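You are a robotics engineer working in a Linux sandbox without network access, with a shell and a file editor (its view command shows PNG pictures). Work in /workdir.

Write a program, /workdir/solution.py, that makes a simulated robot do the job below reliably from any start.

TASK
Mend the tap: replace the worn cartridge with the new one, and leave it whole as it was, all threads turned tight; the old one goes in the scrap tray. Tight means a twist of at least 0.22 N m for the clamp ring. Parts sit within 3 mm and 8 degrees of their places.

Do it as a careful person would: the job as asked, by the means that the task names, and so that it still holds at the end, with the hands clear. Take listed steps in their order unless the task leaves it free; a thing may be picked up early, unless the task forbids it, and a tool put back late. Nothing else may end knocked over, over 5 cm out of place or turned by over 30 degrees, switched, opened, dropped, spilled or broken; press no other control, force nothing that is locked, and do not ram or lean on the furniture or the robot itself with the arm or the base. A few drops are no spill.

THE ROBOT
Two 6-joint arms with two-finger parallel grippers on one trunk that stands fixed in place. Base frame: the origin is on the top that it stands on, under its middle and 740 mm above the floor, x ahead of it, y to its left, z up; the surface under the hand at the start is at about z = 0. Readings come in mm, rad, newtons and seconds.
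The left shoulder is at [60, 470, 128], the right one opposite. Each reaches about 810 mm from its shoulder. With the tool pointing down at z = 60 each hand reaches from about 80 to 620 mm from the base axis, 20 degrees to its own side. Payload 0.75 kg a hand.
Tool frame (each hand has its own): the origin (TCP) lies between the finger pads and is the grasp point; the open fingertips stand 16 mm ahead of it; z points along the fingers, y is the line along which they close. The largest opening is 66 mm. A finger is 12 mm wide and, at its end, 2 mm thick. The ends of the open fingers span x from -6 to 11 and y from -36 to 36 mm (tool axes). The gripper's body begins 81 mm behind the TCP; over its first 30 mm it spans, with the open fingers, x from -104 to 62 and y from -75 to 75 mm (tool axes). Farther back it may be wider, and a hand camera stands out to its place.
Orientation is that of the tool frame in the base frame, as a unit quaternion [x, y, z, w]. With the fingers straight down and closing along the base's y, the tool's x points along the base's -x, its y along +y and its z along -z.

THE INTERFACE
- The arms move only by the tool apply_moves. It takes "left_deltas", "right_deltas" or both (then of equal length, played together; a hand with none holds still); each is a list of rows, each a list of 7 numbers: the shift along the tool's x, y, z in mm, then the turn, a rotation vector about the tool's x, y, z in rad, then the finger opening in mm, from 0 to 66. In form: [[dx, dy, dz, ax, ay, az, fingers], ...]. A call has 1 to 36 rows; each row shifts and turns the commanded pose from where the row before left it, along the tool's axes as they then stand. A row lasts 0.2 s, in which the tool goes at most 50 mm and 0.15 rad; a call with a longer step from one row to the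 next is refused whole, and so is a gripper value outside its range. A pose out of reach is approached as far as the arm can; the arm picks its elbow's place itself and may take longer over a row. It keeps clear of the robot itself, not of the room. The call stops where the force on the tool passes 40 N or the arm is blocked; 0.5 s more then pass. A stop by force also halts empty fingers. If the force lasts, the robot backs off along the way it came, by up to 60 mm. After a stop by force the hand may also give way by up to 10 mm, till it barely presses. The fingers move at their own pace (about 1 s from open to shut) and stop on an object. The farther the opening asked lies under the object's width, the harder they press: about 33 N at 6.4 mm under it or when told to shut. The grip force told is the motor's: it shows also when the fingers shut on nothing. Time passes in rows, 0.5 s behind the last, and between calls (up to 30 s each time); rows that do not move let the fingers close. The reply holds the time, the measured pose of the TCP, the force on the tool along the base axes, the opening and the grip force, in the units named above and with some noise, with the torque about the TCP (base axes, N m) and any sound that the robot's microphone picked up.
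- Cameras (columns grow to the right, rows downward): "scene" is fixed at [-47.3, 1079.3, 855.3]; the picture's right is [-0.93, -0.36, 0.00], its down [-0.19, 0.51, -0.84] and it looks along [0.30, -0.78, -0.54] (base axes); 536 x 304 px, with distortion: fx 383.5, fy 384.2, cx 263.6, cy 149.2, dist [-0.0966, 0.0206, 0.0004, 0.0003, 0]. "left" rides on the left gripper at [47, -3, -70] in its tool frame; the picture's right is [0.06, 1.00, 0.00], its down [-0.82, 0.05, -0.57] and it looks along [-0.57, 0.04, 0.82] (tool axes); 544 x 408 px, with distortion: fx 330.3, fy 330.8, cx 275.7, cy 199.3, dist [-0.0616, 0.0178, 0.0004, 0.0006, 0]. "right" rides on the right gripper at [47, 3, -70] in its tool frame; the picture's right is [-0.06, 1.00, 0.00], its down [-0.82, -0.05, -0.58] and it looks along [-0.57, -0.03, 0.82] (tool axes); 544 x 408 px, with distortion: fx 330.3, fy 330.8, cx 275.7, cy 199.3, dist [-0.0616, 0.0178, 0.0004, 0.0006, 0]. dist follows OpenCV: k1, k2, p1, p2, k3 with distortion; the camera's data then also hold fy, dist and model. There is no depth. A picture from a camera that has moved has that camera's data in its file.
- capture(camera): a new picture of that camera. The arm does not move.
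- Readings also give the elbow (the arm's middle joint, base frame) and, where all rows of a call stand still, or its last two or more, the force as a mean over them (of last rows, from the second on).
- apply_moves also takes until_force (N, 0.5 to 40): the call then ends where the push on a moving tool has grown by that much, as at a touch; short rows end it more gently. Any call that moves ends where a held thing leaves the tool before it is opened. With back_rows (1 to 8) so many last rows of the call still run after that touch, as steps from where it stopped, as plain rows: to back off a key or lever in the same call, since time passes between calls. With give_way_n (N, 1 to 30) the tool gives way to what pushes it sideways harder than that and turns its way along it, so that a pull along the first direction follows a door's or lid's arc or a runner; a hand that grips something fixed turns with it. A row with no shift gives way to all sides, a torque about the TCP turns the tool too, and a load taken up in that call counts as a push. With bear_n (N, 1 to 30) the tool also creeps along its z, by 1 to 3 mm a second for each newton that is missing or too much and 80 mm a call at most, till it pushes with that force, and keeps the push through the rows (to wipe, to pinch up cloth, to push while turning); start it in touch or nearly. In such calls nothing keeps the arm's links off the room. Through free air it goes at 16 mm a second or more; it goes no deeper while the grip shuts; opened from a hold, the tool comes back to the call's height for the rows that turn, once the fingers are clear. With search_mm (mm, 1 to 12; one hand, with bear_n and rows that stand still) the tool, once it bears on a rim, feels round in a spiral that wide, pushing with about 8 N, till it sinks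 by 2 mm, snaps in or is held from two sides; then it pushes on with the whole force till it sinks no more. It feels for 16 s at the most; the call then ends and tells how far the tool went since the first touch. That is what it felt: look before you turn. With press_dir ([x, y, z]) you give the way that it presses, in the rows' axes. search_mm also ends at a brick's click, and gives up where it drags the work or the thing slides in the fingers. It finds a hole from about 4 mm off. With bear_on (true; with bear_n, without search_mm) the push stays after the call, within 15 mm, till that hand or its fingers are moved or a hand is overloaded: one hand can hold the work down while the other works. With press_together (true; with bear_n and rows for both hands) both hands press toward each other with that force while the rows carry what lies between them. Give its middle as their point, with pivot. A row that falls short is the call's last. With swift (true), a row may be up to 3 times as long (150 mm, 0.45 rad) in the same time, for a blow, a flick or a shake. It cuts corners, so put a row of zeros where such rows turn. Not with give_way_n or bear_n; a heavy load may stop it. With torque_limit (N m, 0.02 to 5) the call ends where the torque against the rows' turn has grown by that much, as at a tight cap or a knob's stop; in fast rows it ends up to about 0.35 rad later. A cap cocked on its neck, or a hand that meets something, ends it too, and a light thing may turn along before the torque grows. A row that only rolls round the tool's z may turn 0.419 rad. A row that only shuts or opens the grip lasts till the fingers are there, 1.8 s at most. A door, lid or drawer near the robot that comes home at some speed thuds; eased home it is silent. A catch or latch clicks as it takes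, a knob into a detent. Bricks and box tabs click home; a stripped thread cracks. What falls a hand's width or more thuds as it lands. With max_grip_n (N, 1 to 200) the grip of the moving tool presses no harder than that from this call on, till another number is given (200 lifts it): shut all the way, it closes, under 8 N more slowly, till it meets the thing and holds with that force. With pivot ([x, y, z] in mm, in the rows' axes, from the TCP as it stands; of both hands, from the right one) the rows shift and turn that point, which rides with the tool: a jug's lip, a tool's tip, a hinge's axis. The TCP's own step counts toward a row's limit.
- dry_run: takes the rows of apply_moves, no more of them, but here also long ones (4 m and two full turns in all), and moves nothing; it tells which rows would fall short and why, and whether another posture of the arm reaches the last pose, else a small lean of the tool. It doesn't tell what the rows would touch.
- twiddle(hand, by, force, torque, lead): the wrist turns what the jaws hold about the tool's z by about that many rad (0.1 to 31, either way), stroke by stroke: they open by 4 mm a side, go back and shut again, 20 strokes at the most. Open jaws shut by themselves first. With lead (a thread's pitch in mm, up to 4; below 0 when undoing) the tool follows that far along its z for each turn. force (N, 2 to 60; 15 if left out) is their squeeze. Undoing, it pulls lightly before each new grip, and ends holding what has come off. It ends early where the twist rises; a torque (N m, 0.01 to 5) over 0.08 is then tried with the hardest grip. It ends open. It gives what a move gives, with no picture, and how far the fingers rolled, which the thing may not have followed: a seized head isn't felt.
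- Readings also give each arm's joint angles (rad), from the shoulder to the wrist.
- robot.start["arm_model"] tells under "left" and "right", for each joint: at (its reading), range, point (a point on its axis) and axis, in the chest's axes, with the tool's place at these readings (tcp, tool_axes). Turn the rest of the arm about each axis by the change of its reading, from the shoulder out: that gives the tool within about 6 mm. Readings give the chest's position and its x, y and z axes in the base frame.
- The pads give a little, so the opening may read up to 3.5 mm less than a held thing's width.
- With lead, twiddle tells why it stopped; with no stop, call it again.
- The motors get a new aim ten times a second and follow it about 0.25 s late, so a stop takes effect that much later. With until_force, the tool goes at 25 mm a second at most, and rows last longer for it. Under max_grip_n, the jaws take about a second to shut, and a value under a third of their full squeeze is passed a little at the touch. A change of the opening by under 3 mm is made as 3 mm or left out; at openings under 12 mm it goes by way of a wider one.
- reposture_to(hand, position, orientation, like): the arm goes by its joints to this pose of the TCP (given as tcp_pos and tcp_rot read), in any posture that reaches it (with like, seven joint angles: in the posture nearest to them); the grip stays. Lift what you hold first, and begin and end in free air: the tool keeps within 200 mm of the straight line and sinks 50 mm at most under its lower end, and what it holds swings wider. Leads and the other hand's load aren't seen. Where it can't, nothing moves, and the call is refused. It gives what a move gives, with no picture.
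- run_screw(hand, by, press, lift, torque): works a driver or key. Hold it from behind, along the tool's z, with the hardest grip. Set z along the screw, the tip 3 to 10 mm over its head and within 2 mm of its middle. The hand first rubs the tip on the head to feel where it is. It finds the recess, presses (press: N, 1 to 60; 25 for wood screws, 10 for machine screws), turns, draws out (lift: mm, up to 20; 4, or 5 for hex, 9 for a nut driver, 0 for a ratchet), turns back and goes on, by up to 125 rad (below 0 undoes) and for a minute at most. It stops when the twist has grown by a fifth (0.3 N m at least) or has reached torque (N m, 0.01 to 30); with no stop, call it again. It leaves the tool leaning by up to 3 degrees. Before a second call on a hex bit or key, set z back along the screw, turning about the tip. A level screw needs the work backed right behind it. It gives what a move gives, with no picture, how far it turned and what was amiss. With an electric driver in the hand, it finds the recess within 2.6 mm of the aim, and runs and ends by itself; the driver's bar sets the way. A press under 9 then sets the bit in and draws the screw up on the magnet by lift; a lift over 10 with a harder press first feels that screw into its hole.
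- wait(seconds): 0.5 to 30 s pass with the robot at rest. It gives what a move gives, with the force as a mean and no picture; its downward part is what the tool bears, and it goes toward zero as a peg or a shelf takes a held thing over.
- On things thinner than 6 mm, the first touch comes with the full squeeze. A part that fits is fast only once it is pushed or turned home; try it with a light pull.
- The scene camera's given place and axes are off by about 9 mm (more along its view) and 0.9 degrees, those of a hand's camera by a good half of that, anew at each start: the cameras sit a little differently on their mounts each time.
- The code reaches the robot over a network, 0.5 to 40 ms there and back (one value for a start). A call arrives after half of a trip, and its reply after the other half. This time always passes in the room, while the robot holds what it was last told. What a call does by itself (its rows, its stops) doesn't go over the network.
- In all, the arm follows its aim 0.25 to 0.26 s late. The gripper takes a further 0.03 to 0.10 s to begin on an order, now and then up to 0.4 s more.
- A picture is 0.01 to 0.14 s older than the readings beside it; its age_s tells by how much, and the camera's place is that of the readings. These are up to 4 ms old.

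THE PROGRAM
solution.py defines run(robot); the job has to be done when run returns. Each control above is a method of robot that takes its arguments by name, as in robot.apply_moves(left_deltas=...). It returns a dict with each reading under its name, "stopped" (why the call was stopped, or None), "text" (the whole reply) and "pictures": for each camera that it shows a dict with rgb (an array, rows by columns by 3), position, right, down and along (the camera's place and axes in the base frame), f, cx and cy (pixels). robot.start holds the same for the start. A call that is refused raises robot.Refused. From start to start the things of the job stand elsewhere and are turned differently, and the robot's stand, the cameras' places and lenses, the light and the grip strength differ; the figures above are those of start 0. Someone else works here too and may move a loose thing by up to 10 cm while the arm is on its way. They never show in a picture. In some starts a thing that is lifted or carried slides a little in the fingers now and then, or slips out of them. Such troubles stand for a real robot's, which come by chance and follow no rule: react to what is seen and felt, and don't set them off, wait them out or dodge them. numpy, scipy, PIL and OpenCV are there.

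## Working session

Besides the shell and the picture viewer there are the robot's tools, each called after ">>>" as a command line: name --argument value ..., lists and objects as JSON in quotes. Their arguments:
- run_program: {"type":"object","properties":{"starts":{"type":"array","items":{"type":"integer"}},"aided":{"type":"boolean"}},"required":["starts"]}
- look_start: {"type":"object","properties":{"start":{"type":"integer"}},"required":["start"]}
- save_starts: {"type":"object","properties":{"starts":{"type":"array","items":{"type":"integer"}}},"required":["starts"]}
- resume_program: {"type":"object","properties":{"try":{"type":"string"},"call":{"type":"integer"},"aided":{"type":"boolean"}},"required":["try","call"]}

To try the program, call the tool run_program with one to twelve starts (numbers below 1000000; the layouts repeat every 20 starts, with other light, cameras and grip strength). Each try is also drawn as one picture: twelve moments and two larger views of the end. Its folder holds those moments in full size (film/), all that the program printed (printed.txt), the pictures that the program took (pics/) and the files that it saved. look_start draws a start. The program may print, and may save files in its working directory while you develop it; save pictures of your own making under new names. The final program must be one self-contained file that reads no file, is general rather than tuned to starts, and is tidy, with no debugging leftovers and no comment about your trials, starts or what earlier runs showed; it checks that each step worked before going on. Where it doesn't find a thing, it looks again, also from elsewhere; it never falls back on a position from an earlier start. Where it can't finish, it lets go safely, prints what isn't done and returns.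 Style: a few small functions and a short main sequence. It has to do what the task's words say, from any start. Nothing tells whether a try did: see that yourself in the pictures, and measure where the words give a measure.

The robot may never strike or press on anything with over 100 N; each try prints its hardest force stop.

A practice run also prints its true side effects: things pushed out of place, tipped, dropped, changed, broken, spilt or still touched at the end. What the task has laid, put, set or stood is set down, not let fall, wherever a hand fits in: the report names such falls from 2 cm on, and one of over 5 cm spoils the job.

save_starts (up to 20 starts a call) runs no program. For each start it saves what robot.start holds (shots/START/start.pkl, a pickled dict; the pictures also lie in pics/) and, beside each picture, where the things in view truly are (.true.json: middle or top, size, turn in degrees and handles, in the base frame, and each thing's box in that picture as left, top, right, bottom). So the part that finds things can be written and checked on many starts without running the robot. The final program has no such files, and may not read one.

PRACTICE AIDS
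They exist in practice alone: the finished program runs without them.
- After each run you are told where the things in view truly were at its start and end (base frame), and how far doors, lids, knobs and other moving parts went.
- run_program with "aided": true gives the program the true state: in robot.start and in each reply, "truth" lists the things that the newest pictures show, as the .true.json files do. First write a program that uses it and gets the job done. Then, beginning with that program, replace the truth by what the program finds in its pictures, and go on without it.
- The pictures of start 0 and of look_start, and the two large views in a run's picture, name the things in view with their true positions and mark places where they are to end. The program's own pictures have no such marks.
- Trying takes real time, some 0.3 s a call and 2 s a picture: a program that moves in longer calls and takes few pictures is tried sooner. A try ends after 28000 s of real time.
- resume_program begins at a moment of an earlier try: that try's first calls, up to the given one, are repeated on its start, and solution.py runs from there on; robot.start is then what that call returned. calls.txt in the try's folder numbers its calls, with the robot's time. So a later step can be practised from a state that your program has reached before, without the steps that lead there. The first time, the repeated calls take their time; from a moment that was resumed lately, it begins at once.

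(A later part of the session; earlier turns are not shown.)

```bash
cd /workdir && cat src/e_arm.py src/f_bench.py
```

```text
# -------------------------------------------------------------------- arms

class Arm:
    """One arm, moved by where its hand truly is rather than by where it is read."""

    JOINTS = (0, 1, 3, 4, 5, 6)
    BACK_OFF = np.array([.016, -.065, -.03, -.034, .03, .034])
    # Unknown errors: the tap's x, y and yaw, the table's height, six joint offsets.
    SPREAD = np.array([500, 500, 3, 2, .002, .02, .02, .05, .05, .05])

    def __init__(self, robot, side):
        self.robot, self.side, self.sign = robot, side, 1 if side == "left" else -1
        self.model = robot.start["arm_model"][side]
        self.chest = np.array(robot.start["chest position"])
        self.errors = np.zeros(len(self.SPREAD))
        self.sightings, self.gains = [], np.ones(3)
        self.opening, self.load, self.held, self.sounds = 66., None, None, ""
        self.read(robot.start)
        self.mount = inverse(self.reading) @ camera_pose(robot.start["pictures"][side])

    def read(self, reply):
        def value(name):
            return np.array(reply[f"{self.side}_{name}"], float)
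        self.reading = frame(value("tcp_pos"), Rotation.from_quat(value("tcp_rot")).as_matrix())
        self.angles, self.force = value("joint angles"), value("contact_force")
        self.torque, self.width, self.squeeze = value("ft_torque"), float(value("width")), value("gripper_force")
        self.reply, self.sounds = reply, self.sounds + str(reply.get("heard") or "")

    def send(self, rows, **options):
        options[f"{self.side}_deltas"] = np.array(rows, float).tolist()
        try:
            self.read(self.robot.apply_moves(**options))
        except self.robot.Refused as refusal:
            raise Failed(f"a move was refused ({refusal})") from refusal
        if self.load and not self.holds(self.load):
            raise Failed(f"the {self.load.name} is slipping from the fingers")

    def chain(self, angles):
        pose = np.eye(4)
        for j, angle in zip(self.JOINTS, angles):
            axes = turn(np.array(self.model["axis"][j]) * (angle - self.model["at"][j]))
            point = self.chest + self.model["point"][j]
            pose = pose @ frame(point - axes @ point, axes)
        return pose

    def correction(self, angles, errors):
        """Takes a pose as it is read to the true pose in the tap's frame."""
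        angles = angles[list(self.JOINTS)]
        tap = upright((errors[0], errors[1], errors[3]), errors[2])
        return inverse(tap) @ self.chain(angles + errors[4:]) @ inverse(self.chain(angles))

    @property
    def pose(self):
        return self.correction(self.angles, self.errors) @ self.reading

    @property
    def place(self):
        return self.pose[:3, 3]

    def from_base(self, point):
        return carry(inverse(upright((*self.errors[:2], 0), self.errors[2])), point)

    @property
    def shoulder(self):
        return self.from_base(self.chest + self.model["point"][1])

    def bearing(self, place):
        return np.arctan2(*(place - self.shoulder)[1::-1])

    def unwound(self, pose):
        """The hand's yaw at a pose, counted the way round that the wrist can turn."""
        bearing = self.bearing(pose[:3, 3])
        return bearing + wrap(np.arctan2(-pose[0, 1], pose[1, 1]) - bearing)

    def distance(self, place):
        return np.hypot(*(place - self.shoulder)[:2])

    def inward(self, place):
        return unit((self.shoulder - place) * (1, 1, 0))

    def holds(self, part):
        return abs(self.width - part.width) < 4 and self.squeeze > 12

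    def holds_squarely(self):
        return tilt_of(self.held) > np.pi - .2

    def wrist(self, pose):
        """Where the wrist is at a pose, counted from the shoulder."""
        return carry(pose, (0, 0, -200)) - self.shoulder

    def in_reach(self, pose):
        """The pose, shifted toward the shoulder or away from it as far as the arm's build asks."""
        pose = frame(-self.inward(pose[:3, 3]) * max(150 - self.distance(pose[:3, 3]), 0)) @ pose
        *out, height = self.wrist(pose)
        limits = np.sqrt(np.maximum(np.square([170, 598]) - height ** 2, 0))
        return frame(unit([*out, 0]) * (np.clip(np.hypot(*out), *limits) - np.hypot(*out))) @ pose

    def bend(self, pose):
        """How far the wrist is bent down or sideways at a pose; it locks when it gets straight."""
        wrist = self.wrist(pose)
        side = unit(np.cross(UP, wrist))
        below = turn(side * (np.pi / 2 + np.arccos(min(np.linalg.norm(wrist) / 605, 1)))) @ unit(wrist)
        return np.hypot(max(below @ pose[:3, 2], 0), side @ pose[:3, 2])

    def swing(self, change):
        """The step, in the tool's axes, that a change of the joint angles makes."""
        angles = self.angles[list(self.JOINTS)]
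        return inverse(self.reading) @ self.chain(angles + change) @ inverse(self.chain(angles)) @ self.reading

    def unlock(self):
        """Lifts a wrist that has got straight or flipped over, and bends it back down."""
        roll, bend = self.angles[4:6]
        if bend < .15 or abs(roll) > 2.2:
            lift, fold = np.array([0, -.3, -.25, 0, 0, 0]), np.array([0, -.1, -.1, -roll, 1.4 - bend, roll])
            changes = [*np.linspace(0, lift, 12), *np.linspace(lift, lift + fold, 24)]
            self.play(self.rows([self.pose @ self.swing(change) for change in changes], 45))

    def look(self):
        picture = self.robot.capture(camera=self.side)["pictures"][self.side]
        View.arm = self  #DEV
        return View(picture, self.pose @ self.mount, self.pose, self.width, self.gains)

    def learn(self, view, doubt):
        """Refits the arm's errors to all sightings of the plate, this one included."""
        camera, angles = self.reading @ self.mount, self.angles
        play = slopes(lambda e: gap(view.pose, self.correction(angles, e) @ camera), self.errors,
                      np.r_[.2, .2, 0, .2, np.full(6, .002)])[1]
        weight = np.linalg.inv(np.linalg.cholesky(doubt + play @ play.T))
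        self.sightings.append((angles, camera, view.pose, weight))
        self.errors = solve(lambda e: np.concatenate([w @ gap(seen, self.correction(a, e) @ c) / 2
                                                      for a, c, seen, w in self.sightings]),
                            self.errors, self.SPREAD)
        if VERB: print('   learn', self.errors[[0, 1, 3]], np.degrees(self.errors[[2, 4, 5, 6, 7, 8, 9]]), 'left', show(gap(self.pose, view.pose @ inverse(self.mount))))  #DEV

    def centre_on(self, part):
        """Takes the place where a seated part is seen as that of the tap's axis."""
        self.errors[:2] += (turn(UP * self.errors[2]) @ part.place)[:2]
        part.pose[:2, 3] = 0

    def rows(self, poses, step=30., spin=.14):
        """Rows that take the hand from where it is through the poses."""
        rows, here = [], self.pose
        for pose in poses:
            change = gap(here, pose)
            count = int(np.ceil(max(np.linalg.norm(change[:3]) / step, np.linalg.norm(change[3:]) / spin, 1)))
            for _ in range(count):
                there = nudged(here, change / count)
                row = inverse(here) @ there
                rows.append([*row[:3, 3], *turn_of(row), self.opening])
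                here = there
        return rows

    def way_to(self, goal):
        """Poses on the straight way to a goal, turning the way round that the wrist can."""
        start = self.pose
        spin = np.r_[0, 0, 0, 0, 0, self.unwound(goal) - self.unwound(start)]
        rest = gap(nudged(start, spin), goal)
        shares = np.linspace(0, 1, 2 + int(max(np.linalg.norm(rest[:3]) / 25, abs(spin[5]) / .13)))
        return [nudged(nudged(start, spin * share), rest * share) for share in shares]

    def easiest(self, poses, costs):
        """The number of the cheapest of the poses that the joints can take up."""
        for k in np.argsort(costs)[:40]:
            way = [*map(self.in_reach, self.way_to(short_of(poses[k]))[::4]), short_of(poses[k]), poses[k]]
            rows = np.array(self.rows(way, 500, 1)).tolist()
            if "fall short" not in self.robot.dry_run(**{f"{self.side}_deltas": rows})["text"]:
                print('   easiest', list(np.argsort(costs)).index(k), '%.0f' % costs[k])  #DEV
                return k
        print('   easiest none')  #DEV
        return np.argmin(costs)

    def play(self, rows, **options):
        """Runs the rows; tells whether they ran to their end."""
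        for k in range(0, len(rows), 36):
            self.send(rows[k:k + 36], **options)
            if self.reply["stopped"]:
                return False
        return True

    def still(self, count):
        return [[0, 0, 0, 0, 0, 0, self.opening]] * count

    def shift(self, offset, step=30., **options):
        return self.play(self.rows([frame(offset) @ self.pose], step), **options)

    def go(self, goal, within=8., step=30., tries=3):
        """Moves to a pose, and corrects until the hand is that near to it."""
        while apart(self.pose, goal) > within:
            tries -= 1
            if tries < 0 or not self.play(self.rows([goal], step)):
                return False
        return True

    def roll_to(self, yaw):
        spin = self.unwound(hand_down(self.place, yaw)) - self.unwound(self.pose)
        count = int(abs(spin) / .35) + 1
        self.play([[0, 0, 0, 0, 0, -spin / count, self.opening]] * count)

    def settle(self, goal, within=.9, level=2.5, tries=5):
        """Comes down onto a pose with every joint moving the same way as always, so that
        friction and play leave the hand at the same spot each time."""
        for k in range(tries):
            aim = nudged(self.pose, gap(self.pose, goal) * (1 if k < 2 else .6))
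            back = self.swing(self.BACK_OFF)
            slant = carry(back, (0, 0, 16))[1]  # much of it would bring a fingertip down on the work
            above = aim @ frame((0, np.clip(slant, -3, 3) - slant, 0)) @ back
            if not self.play(self.rows([above, above, aim], 12) + self.still(1)):
                raise Failed(f"the {self.side} hand has met something")
            miss, touching = gap(self.pose, goal), self.force[2] > 10
            aside = max(np.hypot(*miss[:2]), 50 * np.linalg.norm(miss[3:]))
            if touching or aside < within and abs(miss[2]) < level:
                break
        if VERB: print('   settle', k + 1, show(miss))  #DEV

    def wobble_down(self, depth, radius, count=36, twist=0.):
        """Sinks while the wrist sways the fingers in a small circle."""
        start, wrist, poses = self.pose, frame((0, 0, -200)), []
        for k in range(1, count + 1):
            share = min(.4 + .8 * k / count, 1, (count - k) / 4)
            sway = share * radius / 200 * np.array([np.cos(k * .9), np.sin(k * .9), 0])
            poses.append(raised(start, -depth * k / count) @ wrist @ frame(axes=turn(sway)) @ inverse(wrist)
                         @ upright((0, 0, 0), share * twist * np.sin(k * .55)))
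        return self.play(self.rows(poses))

    def fingers(self, opening, **options):
        self.opening = float(np.clip(opening, 0, 66))
        self.play(self.still(2), **options)


def aim_camera(arm, eye, target):
    """The tool pose from which the hand's camera looks from eye at target."""
    along = unit(np.subtract(target, eye))
    right = unit(np.cross(UP, along))
    return frame(eye, np.c_[right, np.cross(along, right), along]) @ inverse(arm.mount)


def sight_plate(arm, search=0):
    """Looks at the plate and corrects the arm by it; gives the view, or None."""
    view = arm.look()
    if search:
        plate = spot_plate(view, search, [0.])[1]
        view.pose = inverse(plate) @ view.pose
    doubt = fit_plate(view, (20, .06) if search else (4, .012))
    if doubt is None:
        return None
    arm.learn(view, doubt)
    return view


# ------------------------------------------------------------------- table

class Bench:
    """The arms, the parts, and what is known of the table around the tap."""

    CELLS = grid(500, 500, 5.)

    def __init__(self, robot):
        self.left, self.right = self.arms = Arm(robot, "left"), Arm(robot, "right")
        self.lever = lever()
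        self.shroud = Part("shroud", cup(25.15, 46, 2, 11.2, "chrome"), seat=92, entry=132, grip=35, width=48,
                           proud=2, press=34)
        self.ring = Part("ring", cup(22.05, 34, 3, 10.4, "brass"), seat=98, entry=127, grip=26, width=43, proud=4)
        self.worn, self.new = cartridge("worn cartridge", "wood"), cartridge("new cartridge", "blue")
        self.parts = [self.lever, self.shroud, self.ring, self.worn, self.new]
        self.bare = np.zeros(self.CELLS.shape[:2], bool)
        self.tray, self.tray_cells = None, self.bare.copy()

    def shown_as(self, view, image, height=0.):
        seen = np.nan_to_num(sample(image, view.project(self.CELLS + UP * height))) > .5
        return cv2.medianBlur(seen.astype(np.uint8), 5) > 0

    def bare_table(self, view):
        """Where the picture shows the bare table, and not just its image in the tap's chrome."""
        table = view.colour("table")
        top = max([110] + [part.place[2] + part.shape.height for part in self.parts if part.on_tap()])
        view.blot(table, np.vstack([circle(34, UP * z) for z in (0, top + 10)]))
        view.blot(table, np.vstack([circle(18, (x, 0, z)) for x in (0, -110) for z in (50, 95)]))
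        return table

    def note(self, view):
        self.bare |= self.shown_as(view, self.bare_table(view)) & ~view.behind_fingers(self.CELLS)

    def other(self, arm):
        return self.right if arm is self.left else self.left

    def arm_for(self, place, wanted):
        """The wanted arm if it reaches the place, else the nearer one."""
        return wanted if wanted.distance(place) < REACH else min(self.arms, key=lambda arm: arm.distance(place))

    def distance(self, place):
        return np.linalg.norm((self.CELLS - place)[..., :2], axis=-1)

    def heights(self, *without):
        """How high things stand at each cell; unknown things count as steep ridges."""
        plate = (abs(self.CELLS) <= PLATE).all(-1)
        known = self.bare | plate | self.tray_cells
        unknown = cv2.morphologyEx(np.uint8(~known), cv2.MORPH_CLOSE, np.ones((5, 5)))
        hills = np.minimum(10 * cv2.distanceTransform(unknown, cv2.DIST_L2, 3), 270)
        heights = unknown * cv2.dilate(hills, np.ones((1, 31))) + 25 * self.tray_cells + PLATE[2] * plate
        mast = self.left.from_base((0, 0, 0))
        columns = [((0, 0, 110), 27), (mast + UP * 70, 55), (mast + UP * 270, 25)]
        columns += [((x, 0, 92), 14) for x in range(-110, 0, 10)]
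        columns += [(part.place + UP * part.shape.height, part.shape.radius)
                    for part in self.parts if part not in without]
        if self.lever not in without:
            columns += [(carry(self.lever.pose, (x, 0, 37)), 12) for x in range(-75, -20, 10)]
        for place, radius in columns:
            heights = np.maximum(heights, place[2] * (self.distance(place) < radius))
        return heights.astype(np.float32)

    def headroom(self, arm, poses, *without):
        """How far each pose would have to rise for the hand and its load to clear everything."""
        half = arm.width / 2
        body = [grid(10, half + 5, 5., 16.), grid(20, half + 25, 10., -30.), grid(10, 20, 10., -60.) + (55, 0, 0)]
        body += [grid(80, 75, 15., depth) - (20, 0, 0) for depth in (-81., -115., -150.)]
        points = np.vstack([piece.reshape(-1, 3) for piece in body])
        if arm.load:
            points = np.vstack([points, carry(arm.held, arm.load.shape.hull)])
        heights = cv2.dilate(self.heights(arm.load, *without), np.ones((3, 3)))
        places = np.array([carry(pose, points) for pose in poses])
        cells = np.clip(np.rint((places - self.CELLS[0, 0]) / 5).astype(int), 0, len(heights) - 1)
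        return (heights[cells[..., 0], cells[..., 1]] - places[..., 2]).max(1)

    def workspace(self, arm, slack=0):
        """The cells at which an arm can work with its fingers down."""
        reach, mast = self.distance(arm.shoulder), self.left.from_base((0, 0, 0))
        ahead = (self.distance(mast) > 110) & (self.CELLS[..., 0] > mast[0] + 70 - 2 * slack)
        return ahead & (reach > 200 - slack) & (reach < REACH - 10)

    def outward(self, arm, place):
        """Places that cover the open table in an arm's reach, from a first one outward."""
        far = unseen = self.distance(place)
        while np.isfinite(unseen.min()):
            yield place
            far[self.distance(place) < 105] = np.inf
            low = cv2.dilate(self.heights(), np.ones((15, 15))) < 190
            unseen = np.where(self.workspace(arm, 30) & low, far, np.inf)
            place = self.CELLS.reshape(-1, 3)[unseen.argmin()]

    def free_spot(self, part, arms, near):
        """A place on the bare table for a part, with room for the hand and in the arms' reach."""
        room, elbow_room = [5 * cv2.distanceTransform(np.uint8(self.heights(part) <= height), cv2.DIST_L2, 5)
                            for height in (0, part.grip + 70)]
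        if part is self.lever:
            room = np.minimum(room, np.roll(room, 12, 0))
        reach = np.max([self.distance(arm.shoulder) for arm in arms], 0)
        score = (np.minimum(room, 70) + np.minimum(elbow_room, 100) - .05 * self.distance(near)
                 - .3 * np.maximum(reach - 490, 0))
        for other in self.parts:
            if other is not part and not stands(other.pose):  # the hand will have to lean there
                score -= 3 * np.maximum(170 - self.distance(other.middle), 0)
        score[~np.all([room >= part.shape.radius + 10, *map(self.workspace, arms)], 0)] = -np.inf
        if not np.isfinite(score.max()):
            raise Failed(f"there is no room for the {part.name}")
        return self.CELLS.reshape(-1, 3)[score.argmax()]


def travel(bench, arm, goal):
    """Takes the hand to a pose, over whatever stands in the way."""
    way = arm.way_to(goal)
    line = np.array([pose[2, 3] for pose in way])
    needed = line + np.maximum(bench.headroom(arm, way) + 14, 0)
    needed = np.minimum(np.maximum.accumulate(needed), np.maximum.accumulate(needed[::-1])[::-1])
    lifts = np.maximum(np.minimum(needed, 295) - line, 0)
    if lifts[0] > 4:
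        arm.go(arm.in_reach(raised(arm.pose, lifts[0])), 6)
    way = [arm.in_reach(raised(pose, lift)) for pose, lift in zip(way[1:] + [goal], [*lifts[1:], 0])]
    if not arm.play(arm.rows(way, 15 if arm.load else 30)) or not arm.go(way[-1], 30):
        raise Failed(f"the {arm.side} arm did not get there: {arm.reply['stopped'] or 'it fell short'}")


def make_way(bench, arm):
    """Takes a hand up and off to its own side."""
    rest = hand_down(arm.from_base((190, 260 * arm.sign, 270)))
    if np.linalg.norm(arm.place - rest[:3, 3]) > 40:
        travel(bench, arm, rest)


def find_mount(arm):
    """Finds where the camera truly sits on the hand, and its colour cast."""
    for x, y, yaw in LOOKOUTS:
        view = look_from(arm, x, arm.sign * y, arm.sign * yaw)
        view.pose = arm.mount
        mount = fit_mount(view, arm.width)
        if mount is not None:
            print('mount', arm.side, show(gap(arm.mount, mount)), view.balance())  #DEV
            arm.mount, arm.gains = mount, view.balance()
            return
    raise Failed(f"the {arm.side} hand's camera cannot make out its fingers")


def find_tap(arm):
    """Finds roughly where the tap stands; its spout has to face the robot, more or less."""
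    for station in LOOKOUTS:
        score, plate = spot_plate(look_from(arm, *station), 450, np.radians(np.arange(-40, 41, 10)))
        print('find_tap', arm.side, score, plate[:3, 3], np.degrees(yaw_of(plate)))  #DEV
        if score > .35:
            arm.errors[:3] = *plate[:2, 3], yaw_of(plate)
            return
    raise Failed("the tap is nowhere to be seen")


def calibrate(arm, stations):
    """Measures the arm's errors by looking at the plate from the stations; gives the views."""
    views = []
    for shift in ((0, 0, 0), (-15, 0, 30), (15, 0, 50)):
        for *place, yaw in stations:
            arm.go(arm.in_reach(hand_down(np.add(place, shift), np.radians(yaw))))
            views.append(sight_plate(arm, 0 if arm.sightings else 40))
        if len(arm.sightings) >= len(stations) / 2:
            return [view for view in views if view]
    raise Failed(f"the {arm.side} hand's camera cannot make out the tap's plate")


def look_from(arm, x, y, yaw):
    """Looks from high over a place given in the robot's own frame."""
    arm.go(hand_down(arm.from_base((x, y, 270)), np.radians(yaw)))
    return arm.look()


def patches(view, colour, height):
    """The patches of a colour, as if they lay at a height: middle, length and width of each."""
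    mask = cv2.morphologyEx(view.colour(colour).astype(np.uint8), cv2.MORPH_OPEN, np.ones((3, 3)))
    for outline in cv2.findContours(mask, cv2.RETR_EXTERNAL, cv2.CHAIN_APPROX_NONE)[0]:
        middle, size, _ = cv2.minAreaRect(view.at_height(outline, height)[:, :2].astype(np.float32))
        yield np.array([*middle, 0]), max(size), min(size)


def spot_tray(bench, view):
    """Notes where the picture shows the scrap tray; tells whether it shows all of it."""
    for middle, length, width in sorted(patches(view, "red", 22), key=lambda patch: -patch[2]):
        whole = abs(length - 123) < 18 and abs(width - 93) < 18
        if whole or bench.tray is not None and width > 25 and np.linalg.norm(middle - bench.tray) < 170:
            bench.tray = middle
            bench.tray_cells = bench.shown_as(view, view.colour("red"), 22) & (bench.distance(middle) < 85)
            return whole
    return False


def spot_cartridge(view, part):
    """Notes where the picture shows the new cartridge; tells whether it does."""
    for middle, length, width in patches(view, "blue", 25):
        if 22 < width < 45 and length < 80:
            pose, score = fit_shape(view, part.shape, frame(middle), (15, 15, 0, 0, 0, .8))
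            print('blue', middle, length, width, score)  #DEV
            if score > part.found:
                part.pose = pose
                return True
    return False


def survey(bench):
    """Calibrates both arms and finds the new cartridge, the tray and the free table."""
    left, right = bench.arms
    find_mount(right)
    find_mount(left)
    find_tap(left)
    views = calibrate(left, ((-70, 20, 260, 0), (-40, 0, 220, 0), (-50, 65, 215, 0), (-50, -50, 215, 0),
                             (50, 70, 215, -170), (45, 75, 215, -90), (0, 130, 170, -90), (-70, 125, 170, 0)))
    views.append(look_from(left, 130, 230, 0))
    right.errors[:3] = left.errors[:3]
    views += calibrate(right, ((0, -140, 270, 90), (50, -120, 200, 180), (-20, -130, 140, 90),
                               (-70, -130, 200, 90), (-80, -130, 200, 0)))
    views += [look_from(left, 230, 340, -100), look_from(right, 170, -330, 130), look_from(right, 170, -330, 60),
              look_from(right, 100, -240, 0)]
    for view in views:
        bench.note(view)
    further = (look_from(arm, x, arm.sign * y, arm.sign * yaw) for x, y, yaw in LOOKOUTS for arm in bench.arms)
    tray = cartridge = False
    for view in chain(reversed(views), further):
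        tray, cartridge = tray or spot_tray(bench, view), cartridge or spot_cartridge(view, bench.new)
        if tray and cartridge:
            return
    raise Failed(f"the {'new cartridge' if tray else 'scrap tray'} is nowhere to be seen")
```

```bash
cd /workdir && sed -n 1,300p src/g_work.py
```

```text
# ------------------------------------------------------------------ seeing

def locate(view, part, reach, rise=3., spin=.15, tilt=0., least=SEEN):
    """Looks for the part near where it was; tells whether it is there."""
    even = part.shape.round and not lies(part.pose)
    spread = (reach, reach, rise, tilt, tilt, 0 if even else spin)
    pose, score = fit_shape(view, part.looks(part.pose), part.pose, spread)
    report(view.arm, part, 'locate', pose, score)  #DEV
    if score > least:
        part.pose = pose
    return score > least


def astray(bench, view, part, pose):
    """How much it counts against a loose part's pose that the fingers would hide it, that another
    part stands there, or that other things than table or tray show around it."""
    body, hull = np.zeros_like(view.red), carry(pose, part.shape.hull)
    view.blot(body, hull)
    around = cv2.dilate(np.uint8(np.isnan(body)), np.ones((15, 15))) > np.isnan(body)
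    ground = (bench.bare_table(view) + view.colour("red"))[around & (view.rgb.max(-1) > 45)] > 0
    taken = any(np.linalg.norm(other.middle - hull.mean(0)) < 25 for other in bench.parts if other is not part)
    return .5 * (view.behind_fingers(hull).mean() + .3 * taken + max(.8 - ground.sum() / (ground.size + 1), 0))


def lacks_hole(view, part, pose):
    """Whether a cup would stand at this pose without showing the dark hole in its top."""
    hole, top = [np.median(sample(view.red, view.project(carry(pose, circle(radius, UP * part.shape.height)))))
                 for radius in (6, 16)]
    return part.shape.round and stands(pose) and hole > .3 * top


def search(bench, view, part, place, reach):
    """Looks for a loose part around a place, however it stands or lies; tells whether it is there."""
    guesses = [part.resting(place * (1, 1, 0), turn(UP * yaw) @ turn((0, tilt, 0)) @ turn(UP * roll))
               for tilt, roll in np.radians(part.rests) for yaw in np.arange(4) * np.pi / 2]
    fits = [fit_shape(view, part.looks(guess), guess, (reach, reach, 0, 0, 0, .9)) for guess in guesses]
    fits = [(pose, score - astray(bench, view, part, pose) - .15 * lacks_hole(view, part, pose))
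            for pose, score in fits]
    pose, score = max(fits, key=lambda fit: fit[1] - .08 * lies(fit[0]))  # much passes for a lying part
    print('   search', np.array([f[1] for f in fits])); report(view.arm, part, 'search %d' % np.degrees(tilt_of(pose)), pose, score)  #DEV
    if score > part.found:
        part.pose = pose
    return score > part.found


def check_load(arm):
    """Looks how the load sits between the fingers, which may hide it in a slanting grip; gives the view."""
    part, view = arm.load, arm.look()
    part.pose = arm.pose @ arm.held
    spread = np.array([6, 1, 8, .01, .25, 0 if part.shape.round else .12])
    for scale in (1, 2.5):
        pose, score = fit_shape(view, part.looks(part.pose), part.pose, scale * spread, arm.pose[:3, :3])
        report(arm, part, 'held', pose, score)  #DEV
        if score > (.8 * SEEN if arm.holds_squarely() else SURE):
            part.pose, arm.held = pose, inverse(arm.pose) @ pose
            return view
    if arm.holds_squarely():
        raise Failed(f"the {part.name} is not properly in the fingers")
    return view


def ground_is(view, part, place, colour):
    """Whether what shows of the ground around a place has that colour."""
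    ground = view.colour(colour)
    view.blot(ground, carry(part.pose, part.shape.hull))
    cells = np.vstack([circle(radius, place) for radius in np.arange(part.shape.radius + 10, 0, -4)])
    seen = sample(ground, view.project(cells[~view.behind_fingers(cells)]))
    print('   ground', colour, (seen < .5).sum(), np.isfinite(seen).sum())  #DEV
    return (seen < .5).sum() < .15 * np.isfinite(seen).sum() + 5


def look_down(bench, arm, place, offset, yaw=None):
    """Looks down at a place from an offset: forward, to the shoulder's side and up."""
    heading = turn(UP * (arm.bearing(place) + 1.2 * arm.sign if yaw is None else yaw))
    eye = place * (1, 1, 0) + heading @ np.multiply(offset, (1, arm.sign, 1))
    goal = arm.in_reach(aim_camera(arm, eye, eye + heading @ (.4, 0, -1)))
    travel(bench, arm, raised(goal, np.clip(bench.headroom(arm, [goal])[0] + 15, 0, 100)))
    return arm.look()


def look_closer(bench, arm, part):
    """Looks at a part again; a squat one that lies is told top from foot along its axis."""
    for _ in range(3):
        axis, along = part.pose[:3, 2], lies(part.pose) and part.shape.height < 2 * part.shape.radius
        x, y, _ = -axis * np.sign(axis @ arm.inward(part.place))
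        view = look_down(bench, arm, part.middle, (-100, 0, 160), np.arctan2(y, x) if along else None)
        if not search(bench, view, part, part.middle, 35):
            break
        if abs(axis @ part.pose[:3, 2]) > .9:
            return True
    return False


def caught_on_tap(bench, arm, part):
    """Looks whether the tap has caught a part that fell on it."""
    part.pose = frame(UP * (part.seat + 18))
    return locate(look_down(bench, arm, part.place, (-30, 0, 330)), part, 20, 20, .8, .6, SURE)


def find(bench, arm, part):
    """Finds a loose part, looking at further places until it shows."""
    arm.opening = 66.
    if np.hypot(*part.place[:2]) < 45 and caught_on_tap(bench, arm, part):
        return
    for place in bench.outward(arm, part.middle):
        view = look_down(bench, arm, place, (-30, 0, 270))
        bench.note(view)
        if tilt_of(part.pose) < .01 and locate(view, part, 10, 0, .8, least=SURE):
            return
        if search(bench, view, part, place, 120) and look_closer(bench, arm, part):
            return
    part.pose = frame(arm.from_base((250, -200 * arm.sign, 0)))  # where the other arm takes up the search
    raise Failed(f"the {arm.side} hand does not find the {part.name}")


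def bulge(view, pose):
    """By how many mm the blue body sticks out where a cartridge at this pose has its key."""
    ray, blue = grid(4, 1.5, .25, 29.) - (18, 0, 0), view.colour("blue")
    radii = [8 * sample(blue, view.project(carry(pose @ upright(0, angle), ray))).mean()
             for angle in (-.45, 0, .45)]
    return radii @ np.array([-.5, 1, -.5])


def find_key(bench, arm, part):
    """Turns the cartridge's pose to the side on which its key shows from straight above."""
    for height in (200, 180, 230):
        view = look_down(bench, arm, part.place, (0, 0, height))
        if not locate(view, part, 10, spin=.8):
            raise Failed(f"the {part.name} is no longer where it was")
        options = [part.pose @ upright(0, k * np.pi / 2) for k in range(4)]
        bulges = [bulge(view, option) for option in options]
        print('   key', np.array(bulges))  #DEV
        part.pose = options[np.argmax(bulges)]
        if np.diff(np.sort(bulges))[-1] > .9:
            return
    raise Failed("the cartridge's key does not show")


def find_tray(bench, arm):
    """Finds the scrap tray, looking past the load if there is one; gives the view."""
    arm.opening, offset = (0., (-15, 165, 380)) if arm.load else (66., (-30, 0, 330))
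    for shift in ((0, 0), (0, 0), (-70, 0), (70, 0), (0, 50), (0, -80), (-20, 0)):
        view = look_down(bench, arm, bench.tray, np.add(offset, (*shift, 0)))
        print('   tray', spot_tray(bench, view), bench.tray, tp(arm.robot, 'tray'))  #DEV
        if spot_tray(bench, view):
            bench.note(view)
            return view
    raise Failed("the scrap tray is nowhere to be seen")


def in_tray(bench, arm):
    """Looks whether the worn cartridge is in the scrap tray."""
    return any(width > 15 and np.linalg.norm(middle - bench.tray) < 45
               for middle, _, width in patches(find_tray(bench, arm), "wood", 30))


# ---------------------------------------------------------------- handling

def awkwardness(bench, arm, hands, part):
    """For each pose of the hand, how much it lacks in room, in reach and in the wrist's travel."""
    short = [np.linalg.norm(arm.in_reach(hand) - hand) for hand in hands]
    wound = [abs(arm.unwound(hand) - arm.bearing(hand[:3, 3])) > 2.8 for hand in hands]
    straight = [max(.45 - arm.bend(hand), 0) for hand in hands]
    return np.dot((3, 10, 500, 400), [np.maximum(bench.headroom(arm, hands, part), 0), short, wound, straight])


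def choose_grip(bench, arm, part):
    """The hand's pose on a loose part that has room, for the left hand also at the tap.
    On a tumbled part the hand leans toward the part's top."""
    height, turns, least = part.grip, part.turns, 0
    if part is bench.lever and not stands(part.pose):  # one finger goes under the handle, about which it rolls
        height, turns, least = 14, (80, 90, 100, -80, -90, -100), 1.42
    leans = max(tilt_of(part.pose) - LEAN, least) + np.array([0, .3, .6, .9])
    options = [(yaw, lean) for yaw in np.radians(turns) for lean in (*leans, *-leans)]
    grips = [grasp(height, yaw, lean) for yaw, lean in options]
    hands = np.array([part.pose @ grip for grip in grips])
    costs = np.abs(options) @ (1, 80) + 300 * abs(hands[:, 2, 1]) + awkwardness(bench, arm, hands, part)
    costs += [35 * (lean < -.5) for _, lean in options]  # the camera would see only its flank
    for tried in part.tried:
        costs += [100 * (apart(hand, tried) < 15) for hand in hands]
    if arm is bench.left and not leans[0]:
        costs += [500 * (abs(arm.unwound(grip) - arm.bearing(np.zeros(3))) > 2.85) for grip in grips]
    print('   grip', np.array(options[costs.argmin()]), '%.1f' % costs.min())  #DEV
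    return grips[arm.easiest(hands, costs)]


def make_room(bench, arm, part, hand):
    """Moves a standing part away if it leaves the hand no room at a tumbled one."""
    lack = bench.headroom(arm, [hand], part)[0]
    for other in bench.parts:
        print('   room', other.name, lack, bench.headroom(arm, [hand], part, other))  #DEV
        movable = stands(other.pose) and not other.on_tap()
        if movable and lack > max(bench.headroom(arm, [hand], part, other)[0], 0):
            to_table(bench, other)
            raise Failed(f"the {other.name} stood too close to the {part.name}")


def close_on(arm, part):
    arm.fingers(0)
    if not arm.holds(part):
        raise Failed(f"the fingers do not close on the {part.name}")
    arm.load, arm.held = part, inverse(arm.pose) @ part.pose
    arm.held[1, 3] = 0
    check_load(arm)


def pick_up(bench, arm, part):
    """Grips a loose part, looking again at each stage of the way down."""
    if part is bench.new and stands(part.pose):
        find_key(bench, arm, part)
    arm.fingers(part.width + 26)
    grip = choose_grip(bench, arm, part)
    if not stands(part.pose):
        make_room(bench, arm, part, part.pose @ grip)
    part.tried.append(part.pose @ grip)
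    travel(bench, arm, short_of(part.pose @ grip))
    for within in (1.8, 1.8, 2.3, 2.8, 3.3, 3.8):
        if not locate(arm.look(), part, 8, least=SEEN if stands(part.pose) else .65 * SEEN):
            raise Failed(f"the {part.name} is no longer where it was")
        miss = gap(arm.pose, part.pose @ grip)
        if np.hypot(*miss[:2]) < within and abs(miss[2]) < within + .7:
            close_on(arm, part)
            part.tried.clear()
            arm.shift(UP * 50, 12)
            return
        if stands(part.pose):
            arm.settle(part.pose @ grip, 1.2, 2)
        elif not arm.go(part.pose @ grip, 1.5, 6) and arm.reply["stopped"]:
            break
    raise Failed(f"the hand does not get to the {part.name}")


def lower(arm, depth, push, step=3.):
    """Sinks by up to depth until the hand bears with that push, and eases off; tells whether it did."""
    top, free, asked = arm.place[2], arm.force[2], 0
    while top - arm.place[2] < depth and asked < depth + 2 * push:
        asked += step
        if not arm.shift(-UP * step, step / 2):
            return True
        st(arm, '   lower')  #DEV
        if arm.force[2] - free > push or "snap" in str(arm.reply.get("heard")):
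            return arm.shift(UP * max(asked - top + arm.place[2], 0), 6)
    return False


def let_go(arm):
    """Opens the fingers and draws them up clear of what they held."""
    arm.load = None
    arm.fingers(arm.width + 24)
    arm.shift(UP * 50, 12)


def landing(bench, arm, place):
    """The pose in which to let go of the load at a place: as upright as the hand can hold it."""
    lean = np.arctan2(arm.held[0, 2], -arm.held[2, 2])
    tilt = turn(arm.held[1, :3] * (np.clip(lean, -LEAN, LEAN) - lean))
    poses = [arm.load.resting(place, turn(UP * yaw) @ tilt) for yaw in np.radians(range(0, 360, 30))]
    hands = [pose @ inverse(arm.held) for pose in poses]
    spins = np.array([abs(arm.unwound(hand) - arm.unwound(arm.pose)) for hand in hands])
    costs = awkwardness(bench, arm, hands, arm.load)
    if abs(lean) > LEAN + .45:  # it may fall back, and the next grip then leans the other way
        costs += np.roll(costs, 6)
    return poses[arm.easiest(hands, costs + 3 * spins)]


def set_down(bench, arm, place, colour):
    """Stands the load at a place if the ground there has that colour; tells whether it did."""
    part, goal = arm.load, landing(bench, arm, place)
    for height in (70, 25):
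        travel(bench, arm, raised(goal, height) @ inverse(arm.held))
        view = check_load(arm)
        if arm.holds_squarely() and not ground_is(view, part, place, colour):
            return False
    arm.settle(raised(goal, 8) @ inverse(arm.held), 4, 3, 3)
    landed = lower(arm, 20, 4)
    check_load(arm)
    if not landed or np.linalg.norm(gap(part.pose, goal)[:3] / (15, 15, 7)) > 1:
        return False
    let_go(arm)
    part.pose = frame((*part.place[:2], goal[2, 3]), goal[:3, :3])
    return True


def onto_table(bench, arm, arms):
    """Stands the load on a free spot that the given arms reach."""
    for _ in range(4):
        spot = bench.free_spot(arm.load, arms, (-30, 130, 0) if arms == (bench.left,) else (-60, -120, 0))
        if set_down(bench, arm, spot, "table"):
            return
        bench.bare &= bench.distance(spot) > 15
    raise Failed(f"the {arm.load.name} finds no place on the table")


def into_tray(bench, arm):
    """Stands the load in the scrap tray; tells whether this arm can."""
    for _ in range(4):
        if bench.arm_for(bench.tray, arm) is not arm:
            return False
        find_tray(bench, arm)
        spot = bench.tray + UP * 4 + arm.inward(bench.tray) * np.clip(arm.distance(bench.tray) - REACH, 0, 18)
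```

```bash
cd /workdir && sed -n 300,600p src/g_work.py
```

```text
        spot = bench.tray + UP * 4 + arm.inward(bench.tray) * np.clip(arm.distance(bench.tray) - REACH, 0, 18)
        if bench.arm_for(bench.tray, arm) is arm and set_down(bench, arm, spot, "red"):
            return True
    raise Failed(f"the {arm.load.name} does not go into the tray")


# ------------------------------------------------------------ work on the tap

def grip_on_tap(bench, arm, part):
    """Grips a part where it sits on the tap."""
    arm.fingers(part.width + 26)
    arm.roll_to(0)
    arm.settle(grasp(part.place[2] + part.grip), 1.2, 2)
    if locate(arm.look(), part, 3, 4, tilt=.03) and part is bench.shroud:
        arm.centre_on(part)
    close_on(arm, part)


def twist(arm):
    return -arm.torque @ arm.reading[:3, 2]


def ring_stroke(arm, ring, way, **options):
    """Grips the ring anew and turns it by one sweep of the wrist; way is 1 to undo, -1 to do up."""
    yaw = arm.bearing(np.zeros(3)) - way * SWEEP / 2
    arm.fingers(60)
    arm.roll_to(yaw)
    arm.go(hand_down(UP * (ring.seat + 2 + ring.grip), yaw) @ frame((-1, 0, 0)), 2)
    arm.fingers(0)
    st(arm, '   stroke')  #DEV
    if not arm.holds(ring):
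        raise Failed("the fingers do not close on the ring")
    return arm.play([[0, 0, -.06 * way, 0, 0, -way * SWEEP / 30, 0]] * 30, **options)


def unscrew(bench, arm, ring):
    """Undoes the ring until a light pull lifts it."""
    undone = ring.place[2] > ring.seat + .75 * ring.proud
    for strokes in (0, 2, 4, 2) if undone else (5, 1, 2, 2):
        for _ in range(strokes):
            if not ring_stroke(arm, ring, 1):
                raise Failed("the ring jams")
        ring.pose = frame(UP * (ring.seat + ring.proud))
        grip_on_tap(bench, arm, ring)
        height = arm.place[2]
        for _ in range(6):
            arm.shift(UP * 6, 3)
            st(arm, '   pull')  #DEV
            if arm.place[2] > height + 6:
                return
            if arm.force[2] < -16:
                break
        arm.load = None
    raise Failed("the ring does not come undone")


def take_off(bench, arm, part):
    """Lifts a part off the tap."""
    arm.fingers(part.width + 26)
    part.pose = frame(UP * part.seat)
    for x, z, yaw in ((2.5, 55, 0), (-15, 70, -.7), (10, 45, .5)):
        travel(bench, arm, hand_down((x, 0, part.seat + part.grip + z), yaw))
        if locate(arm.look(), part, 4, 8, tilt=.05):
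            break
    else:
        part.pose = frame()
        raise Failed(f"the {part.name} does not show on the tap")
    if part is bench.ring:
        unscrew(bench, arm, part)
    else:
        grip_on_tap(bench, arm, part)
    for _ in range(3):
        arm.shift(UP * (part.clear + 4 - (arm.pose @ arm.held)[2, 3]), 6)
        st(arm, '   lift')  #DEV
        check_load(arm)
        if part.place[2] > part.clear - 8:
            return
    raise Failed(f"the {part.name} does not come off")


def ease_on(arm, offset):
    """Feels the load down onto the tap with a light push; tells whether it got all the way."""
    part = arm.load
    rest = part.seat + part.proud
    check_load(arm)
    arm.settle(frame(offset + UP * (part.entry + 7)) @ inverse(arm.held))
    free, stalls = arm.force[2], 0
    while stalls < 3:
        height = arm.place[2]
        ahead = min((arm.pose @ arm.held)[2, 3] - rest + 6, 12)
        if not arm.wobble_down(np.clip(ahead - (arm.force[2] - free), 0, 12), 2 + stalls, twist=.04):
            break
        st(arm, '   wobble')  #DEV
        check_load(arm)
        if part.place[2] < rest + 2.5:
            return True
        stalls += height - arm.place[2] < 2
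    return False


def tighten(arm, ring):
    """Does the ring up until it stops, and then on to a measured twist."""
    drag, arm.load = [], None
    for _ in range(8):
        if ring_stroke(arm, ring, -1, torque_limit=.3):
            drag.append(twist(arm))
            continue
        for _ in range(10):
            arm.play([[0, 0, 0, 0, 0, .02, 0]] + arm.still(2))
            st(arm, '   tight %.2f %s' % (twist(arm), np.array(drag)))  #DEV
            if twist(arm) > np.median(drag or [.1]) + TIGHT:
                return let_go(arm)
    raise Failed("the ring does not come tight")


def press_home(arm, part):
    """Pushes a part onto its seat: with the fingertips on its top, or else in the grip."""
    if part.press:
        let_go(arm)
        arm.fingers(part.press)
        arm.settle(grasp(part.seat + part.shape.height + 26), 1.2, 4)
    if not lower(arm, 16, 28 if part.proud else 14, 4):
        raise Failed(f"the hand does not get to bear on the {part.name}")
    if arm.load:
        let_go(arm)
    else:
        arm.shift(UP * 30, 12)
    if part.proud and "snap" not in arm.sounds:
        raise Failed(f"the {part.name} has not snapped home")


def put_on(bench, arm):
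    """Fits the load on the tap, makes it fast and checks that it sits."""
    part, arm.sounds = arm.load, ""
    travel(bench, arm, frame(UP * (part.clear + 5)) @ inverse(arm.held))
    for offset in np.array([(0, 0, 0), (-1.2, 1.2, 0), (1.2, 1.2, 0), (-1.2, -1.2, 0), (1.2, -1.2, 0)]):
        if ease_on(arm, offset):
            break
        arm.shift(UP * (part.entry + 25 - part.place[2]), 8)
    else:
        arm.shift(UP * (part.clear - part.entry - 15), 8)
        raise Failed(f"the {part.name} does not go on")
    part.pose = frame(UP * part.seat)
    (tighten if part is bench.ring else press_home)(arm, part)
    arm.fingers(66)
    arm.roll_to(0)
    arm.settle(grasp(part.seat + part.grip + 12), 2, 4, 2)
    if not (locate(arm.look(), part, 2, 8, .2, .1) and abs(part.place[2] - part.seat) < 3
            and np.linalg.norm(turn_of(part.pose)) < .12):
        raise Failed(f"the {part.name} does not sit right")


# ----------------------------------------------------------------- the job

def fetch(bench, part, wanted):
    """Takes up a part squarely, with the wanted arm if it is in its reach; gives the arm that has it."""
    if part.on_tap():
        make_way(bench, bench.right)
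        take_off(bench, bench.left, part)
        return bench.left
    for _ in range(5):
        arm = bench.arm_for(part.place, wanted)
        make_way(bench, bench.other(arm))
        find(bench, arm, part)
        if bench.arm_for(part.place, arm) is arm or arm.distance(part.place) < REACH + 10:
            pick_up(bench, arm, part)
            if arm.holds_squarely():
                return arm
            onto_table(bench, arm, (arm,))
    raise Failed(f"the {part.name} does not come to stand within reach")


def to_table(bench, part):
    """Sets a part aside. Like each step, it tells whether the part has arrived."""
    arm = fetch(bench, part, bench.left)
    onto_table(bench, arm, (arm,))
    return True


def to_tray(bench, part):
    """Stands a part in the scrap tray, or on the way there, where the other arm reaches it."""
    arm = bench.arm_for(bench.tray, bench.left)
    if np.linalg.norm(part.place - bench.tray) > 45:
        arm = fetch(bench, part, arm)
        if not into_tray(bench, arm):
            onto_table(bench, arm, bench.arms)
            return False
    make_way(bench, bench.other(arm))
    if in_tray(bench, arm):
        return True
    find(bench, arm, part)
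    return False


def to_tap(bench, part):
    """Fits a part on the tap, or stands it on the way there, where the left arm reaches it."""
    arm = fetch(bench, part, bench.left)
    if arm is bench.left:
        put_on(bench, arm)
    else:
        onto_table(bench, arm, bench.arms)
    return arm is bench.left


def free_hand(bench, arm):
    """Frees a hand of the work; what it still holds off the tap goes down on the table."""
    part, arm.load = arm.load, None
    arm.unlock()
    if part:
        arm.fingers(0)
        part.pose = arm.pose @ arm.held
        if arm.holds(part) and not (part.on_tap() and part.place[2] < part.entry - 4):
            arm.load = part
            onto_table(bench, arm, (arm,))
    if part or arm.place[2] < 220:
        let_go(arm)


def put_down_blindly(bench, arm):
    """Lowers a load that has found no place until it rests, and lets go."""
    if arm.load:
        lower(arm, arm.place[2], 14, 5)
        let_go(arm)


def bring(bench, step, part):
    """Repeats a step until the part is where it belongs."""
    for _ in range(9):
        print('BRING', part.name, step.__name__)  #DEV
        try:
            for arm in bench.arms:
                free_hand(bench, arm)
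            if step(bench, part):
                return
        except Failed as trouble:
            print(f"Trying again: {trouble}.")
            TROUBLES.append(trouble)  #DEV
            if len(TROUBLES) > 11: raise  #DEV
    raise Failed(f"the {part.name} could not be brought to its place")


def withdraw(bench, arm):
    """Leaves a hand empty and clear of the work."""
    for move in (free_hand, put_down_blindly, make_way):
        try:
            move(bench, arm)
        except Failed as trouble:
            print(f"While clearing the {arm.side} hand: {trouble}.")


def run(robot):
    bench = Bench(robot)
    steps = [(to_table, bench.lever, "take off the lever"),
             (to_table, bench.shroud, "take off the shroud"),
             (to_table, bench.ring, "unscrew the clamp ring"),
             (to_tray, bench.worn, "put the worn cartridge in the scrap tray"),
             (to_tap, bench.new, "seat the new cartridge"),
             (to_tap, bench.ring, "screw the clamp ring tight"),
             (to_tap, bench.shroud, "refit the shroud"),
             (to_tap, bench.lever, "refit the lever"),
             (to_tray, bench.worn, "check the scrap tray")]
    try:
        restore(bench, steps)  #DEV
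        survey(bench)
        while steps:
            keep(bench, steps)  #DEV
            bring(bench, *steps[0][:2])
            steps.pop(0)
        print("The tap is mended.")
    except Failed as trouble:
        print(f"Stopped, as {trouble}. Not done:", "; ".join(text for _, _, text in steps))
    for arm in bench.arms:
        withdraw(bench, arm)
```

```bash
cd /workdir && cat tmp/ed.py; cat tmp/short.py; for s in 212 213 202 204; do echo == $s; grep -n "Trying again\|BRING\|DROP\|Stopped\|mended" runs/063_start$s/printed.txt | head -60; done
```

```text
import glob
def rep(a,b,count=1):
    hits=[f for f in glob.glob('/workdir/src/*.py')+['/workdir/dev/devutil.py','/workdir/dev/rec.py'] if a in open(f).read()]
    assert len(hits)==1,(hits,a)
    s=open(hits[0]).read(); assert count==0 or s.count(a)==count,(s.count(a),a)
    open(hits[0],'w').write(s.replace(a,b))
def fn(name,text):
    """replace a top-level function or a method"""
    import re
    for f in glob.glob('/workdir/src/*.py'):
        s=open(f).read(); m=re.search(r'^( *)(def|class) %s[(:]'%name,s,re.M)
        if m:
            e=re.search(r'\n+(?= {0,%d}\S|\Z)'%len(m[1]),s[m.end():]); text=text.strip('\n')
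            open(f,'w').write(s[:m.start()]+text+s[m.end()+(e.start() if text else e.end()):]); return
    raise KeyError(name)
import pickle,glob,sys,re
for d in sorted(glob.glob('/workdir/runs/%s*'%sys.argv[1])):
    L=pickle.load(open(d+'/log.pkl','rb')); last=None
    for i,(n,kw,r) in enumerate(L):
        m=re.search(r'(\w+) hand out of reach.*\(row \d+: (.*?); short by (.*?) mm and (.*?) rad',r.get('text',''))
        if m and (last is None or i-last>12): print(d[-3:],i,m[1][0],m[2][:32],m[3],m[4],r[m[1]+'_tcp_pos'],[round(a,2) for a in r[m[1]+'_joint angles']])
        if m: last=i
== 212
1:95 Trying again: the shroud is slipping from the fingers.
2:148 Trying again: the left arm did not get there: it fell short.
3:152 Trying again: the left arm did not get there: it fell short.
4:156 Trying again: the left arm did not get there: it fell short.
5:160 Trying again: the left arm did not get there: it fell short.
6:164 Trying again: the left arm did not get there: it fell short.
7:168 Trying again: the left arm did not get there: it fell short.
8:172 Trying again: the left arm did not get there: it fell short.
9:176 Trying again: the left arm did not get there: it fell short.
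10:176 Stopped, as the shroud could not be brought to its place. Not done:
== 213
1:148 Trying again: the ring is slipping from the fingers.
2:297 Trying again: the new cartridge is slipping from the fingers.
3:368 Trying again: the left arm did not get there: it fell short.
4:374 Trying again: the left arm did not get there: it fell short.
5:544 Trying again: the new cartridge does not come to stand within reach.
6:666 Trying again: the new cartridge finds no place on the table.
7:764 Trying again: the shroud stood too close to the new cartridge.
8:799 Trying again: the lever stood too close to the new cartridge.
9:957 Trying again: the shroud is slipping from the fingers.
== 202
1:93 Trying again: the shroud is slipping from the fingers.
2:122 Trying again: the hand does not get to the shroud.
3:244 Trying again: the ring is slipping from the fingers.
4:461 Trying again: the new cartridge is slipping from the fingers.
5:503 Trying again: the ring stood too close to the new cartridge.
6:591 Trying again: the new cartridge finds no place on the table.
7:658 Trying again: the new cartridge finds no place on the table.
8:717 Trying again: the left arm did not get there: it fell short.
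9:748 Trying again: the left arm did not get there: it fell short.
10:815 Trying again: the new cartridge finds no place on the table.
11:881 Trying again: the new cartridge finds no place on the table.
12:881 Stopped, as the new cartridge could not be brought to its place. Not done:
== 204
1:107 Trying again: the shroud is slipping from the fingers.
2:167 Trying again: the left arm did not get there: it fell short.
3:216 Trying again: the shroud is no longer where it was.
4:289 Trying again: the hand does not get to the shroud.
5:475 Trying again: the ring is slipping from the fingers.
6:678 Trying again: the new cartridge is slipping from the fingers.
```

```bash
cd /workdir && cat dev/drop.py dev/v.py; cat dev/devutil.py | head -120
```

```text
VERB=True
DROPS={'ring':1,'shroud':1,'new':1}
_travel=travel
_rng=[None]
def travel(bench,arm,goal):
    if _rng[0] is None: _rng[0]=np.random.default_rng(int(abs(arm.errors[0]*1000)))
    r=_rng[0]; n=arm.load.name.split()[0] if arm.load else None
    if n and DROPS.get(n) and arm.holds_squarely() and np.linalg.norm(goal[:2,3]-arm.place[:2])>70 and (r.random()<.5 or np.hypot(*goal[:2,3])<15):
        DROPS[n]-=1
        a,b=sorted([arm.pose,goal],key=lambda p:np.hypot(*p[:2,3]))
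        s=r.uniform(.1,.7); p=a[:3,3]+s*(b[:3,3]-a[:3,3]); p[2]=a[2,3]+5
        _travel(bench,arm,frame(p,arm.pose[:3,:3]))
        print('DROP',n,p); load,arm.load=arm.load,None
        arm.fingers(66); arm.load=load; arm.fingers(0)
    _travel(bench,arm,goal)
VERB=True
np.set_printoptions(precision=2, suppress=True, linewidth=200)
def show(c): return '%s %s'%(c[:3],np.degrees(c[3:6]))
def st(a,tag=''):
    P=a.pose; yaw=np.arctan2(-P[0,1],P[1,1]); t=turn_of(P[:3,:3]@hand_down((0,0,0),yaw)[:3,:3].T)
    extra=[l for l in a.reply['text'].split('\n') if not l.startswith(('left_','right_','chest','time_s','left joints','right joints'))]
    print(tag,a.side[0],'t',a.reply['time_s'],'p',a.place,'tilt',np.degrees(t[:2]),'yaw %.1f'%np.degrees(yaw),'F',a.force,'T',a.torque,'w',a.width,'gf',a.reply[a.side+'_gripper_force'],*[e.replace('the force on the tool changed by as much as was asked','force').replace("; the commanded pose now lies on the row's line, as far along as the tool got",'') for e in extra])
TAP0=[None]
def tr(robot,*names):
    if robot.truth is None: return
    if TAP0[0] is None: TAP0[0]=np.array([t for t in robot.start['truth'] if t['name']=='chrome shroud'][0]['centre'])*[1,1,0]
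    for t in robot.truth:
        if 'centre' in t and (any(n in t['name'] for n in names) or not names): print('   TRUE',t['name'],np.array(t['centre'])-TAP0[0],'yaw',t['yaw'],'tilt',t['tilt'],t['foot_top_z'],t['size'] if not names else '')
def save_state(*arms):
    import pickle
    pickle.dump(([(a.errors,a.mount,a.sightings) for a in arms],TAP0[0]),open('state.pkl','wb'))
def load_state(blob,*arms):
    import pickle,base64
    S,TAP0[0]=pickle.loads(base64.b64decode(blob))
    for a,s in zip(arms,S): a.errors,a.mount,a.sightings=s
VERB=False
MID={'new':(-1.5,0,33.25),'worn':(-1.5,0,33.25),'lever':(-30,0,18),'shroud':(0,0,23),'ring':(0,0,17),'tray':(0,0,12.5)}
def true_pose(truth,name,tap=None):
    for t in truth or []:
        if name in t['name'] and 'centre' in t:
            return upright(np.array(t['centre'])-(TAP0[0] if tap is None else tap),np.radians(t['yaw']+90))@frame(-np.array(MID[name])),t['tilt']
    return None,None
def tp(robot,name):
    P,t=true_pose(robot.truth,name)
    return 'none' if P is None else '%s yaw %.0f tilt %d'%(P[:3,3].round(1),np.degrees(turn_of(P)[2]),t)
def report(arm,part,what,pose,score):
    truth=getattr(arm.robot,'truth',None); s=''
    if truth and TAP0[0] is not None:
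        T,tilt=true_pose(truth,part.name.split()[0])
        if T is not None: s='ERR %s yaw %.0f | true tilt %d'%((pose[:3,3]+pose[:3,:3]@MID[part.name.split()[0]]-carry(T,MID[part.name.split()[0]])).round(1),np.degrees(wrap(np.arctan2(pose[1,0],pose[0,0])-turn_of(T)[2]))*(len(part.turns)<9),tilt)
    print('  ',what,part.name.split()[0],arm.side[0],'%.2f'%score,pose[:3,3].round(1),'tilt',np.degrees(pose[:2,2]).round(1),s, 'hand %s'%(inverse(arm.pose)@pose)[:3,3].round(1) if what=='held' else '')
def keep(bench,steps):
    import pickle
    n=len(bench.left.robot.log)-1+BASE[0]
    pickle.dump(([(a.errors,a.mount,a.sightings) for a in bench.arms],TAP0[0]),open('state.pkl','wb'))
    pickle.dump(dict(arms=[(a.errors,a.mount,a.sightings,a.opening) for a in bench.arms],gains=[a.gains for a in bench.arms],tap=TAP0[0],poses=[p.pose for p in bench.parts],bare=np.packbits(bench.bare),tray=bench.tray,tc=np.packbits(bench.tray_cells),left=len(steps),n=n),open('keep_%d.pkl'%n,'wb'))
    print('KEEP',n)
    if len(steps)==9: cv2.imwrite('map.png',np.clip(bench.heights()*.8+30*(bench.heights()>0),0,255).astype(np.uint8)[::-1,::-1]); print('tray',bench.tray,'new',bench.new.pose[:3,3])
TROUBLES=[];BASE=[0];FITS=[];CALLS=[0]
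def restore(bench,steps):
    import pickle,base64
    if 'BLOB' not in globals(): return False
    globals()['survey']=lambda b:None
    S=pickle.loads(base64.b64decode(BLOB)); TAP0[0]=S['tap']; BASE[0]=S['n']
    for a,s in zip(bench.arms,S['arms']): a.errors,a.mount,a.sightings,a.opening=s
    for a,g in zip(bench.arms,S.get('gains',[])): a.gains=g
    for p,q in zip(bench.parts,S['poses']): p.pose=q
    bench.bare=np.unpackbits(S['bare'])[:bench.bare.size].reshape(bench.bare.shape)>0; bench.tray=S['tray']; bench.tray_cells=np.unpackbits(S['tc'])[:bench.bare.size].reshape(bench.bare.shape)>0 if 'tc' in S else bench.distance(bench.tray)<75; del steps[:len(steps)-S['left']]
    return True
```

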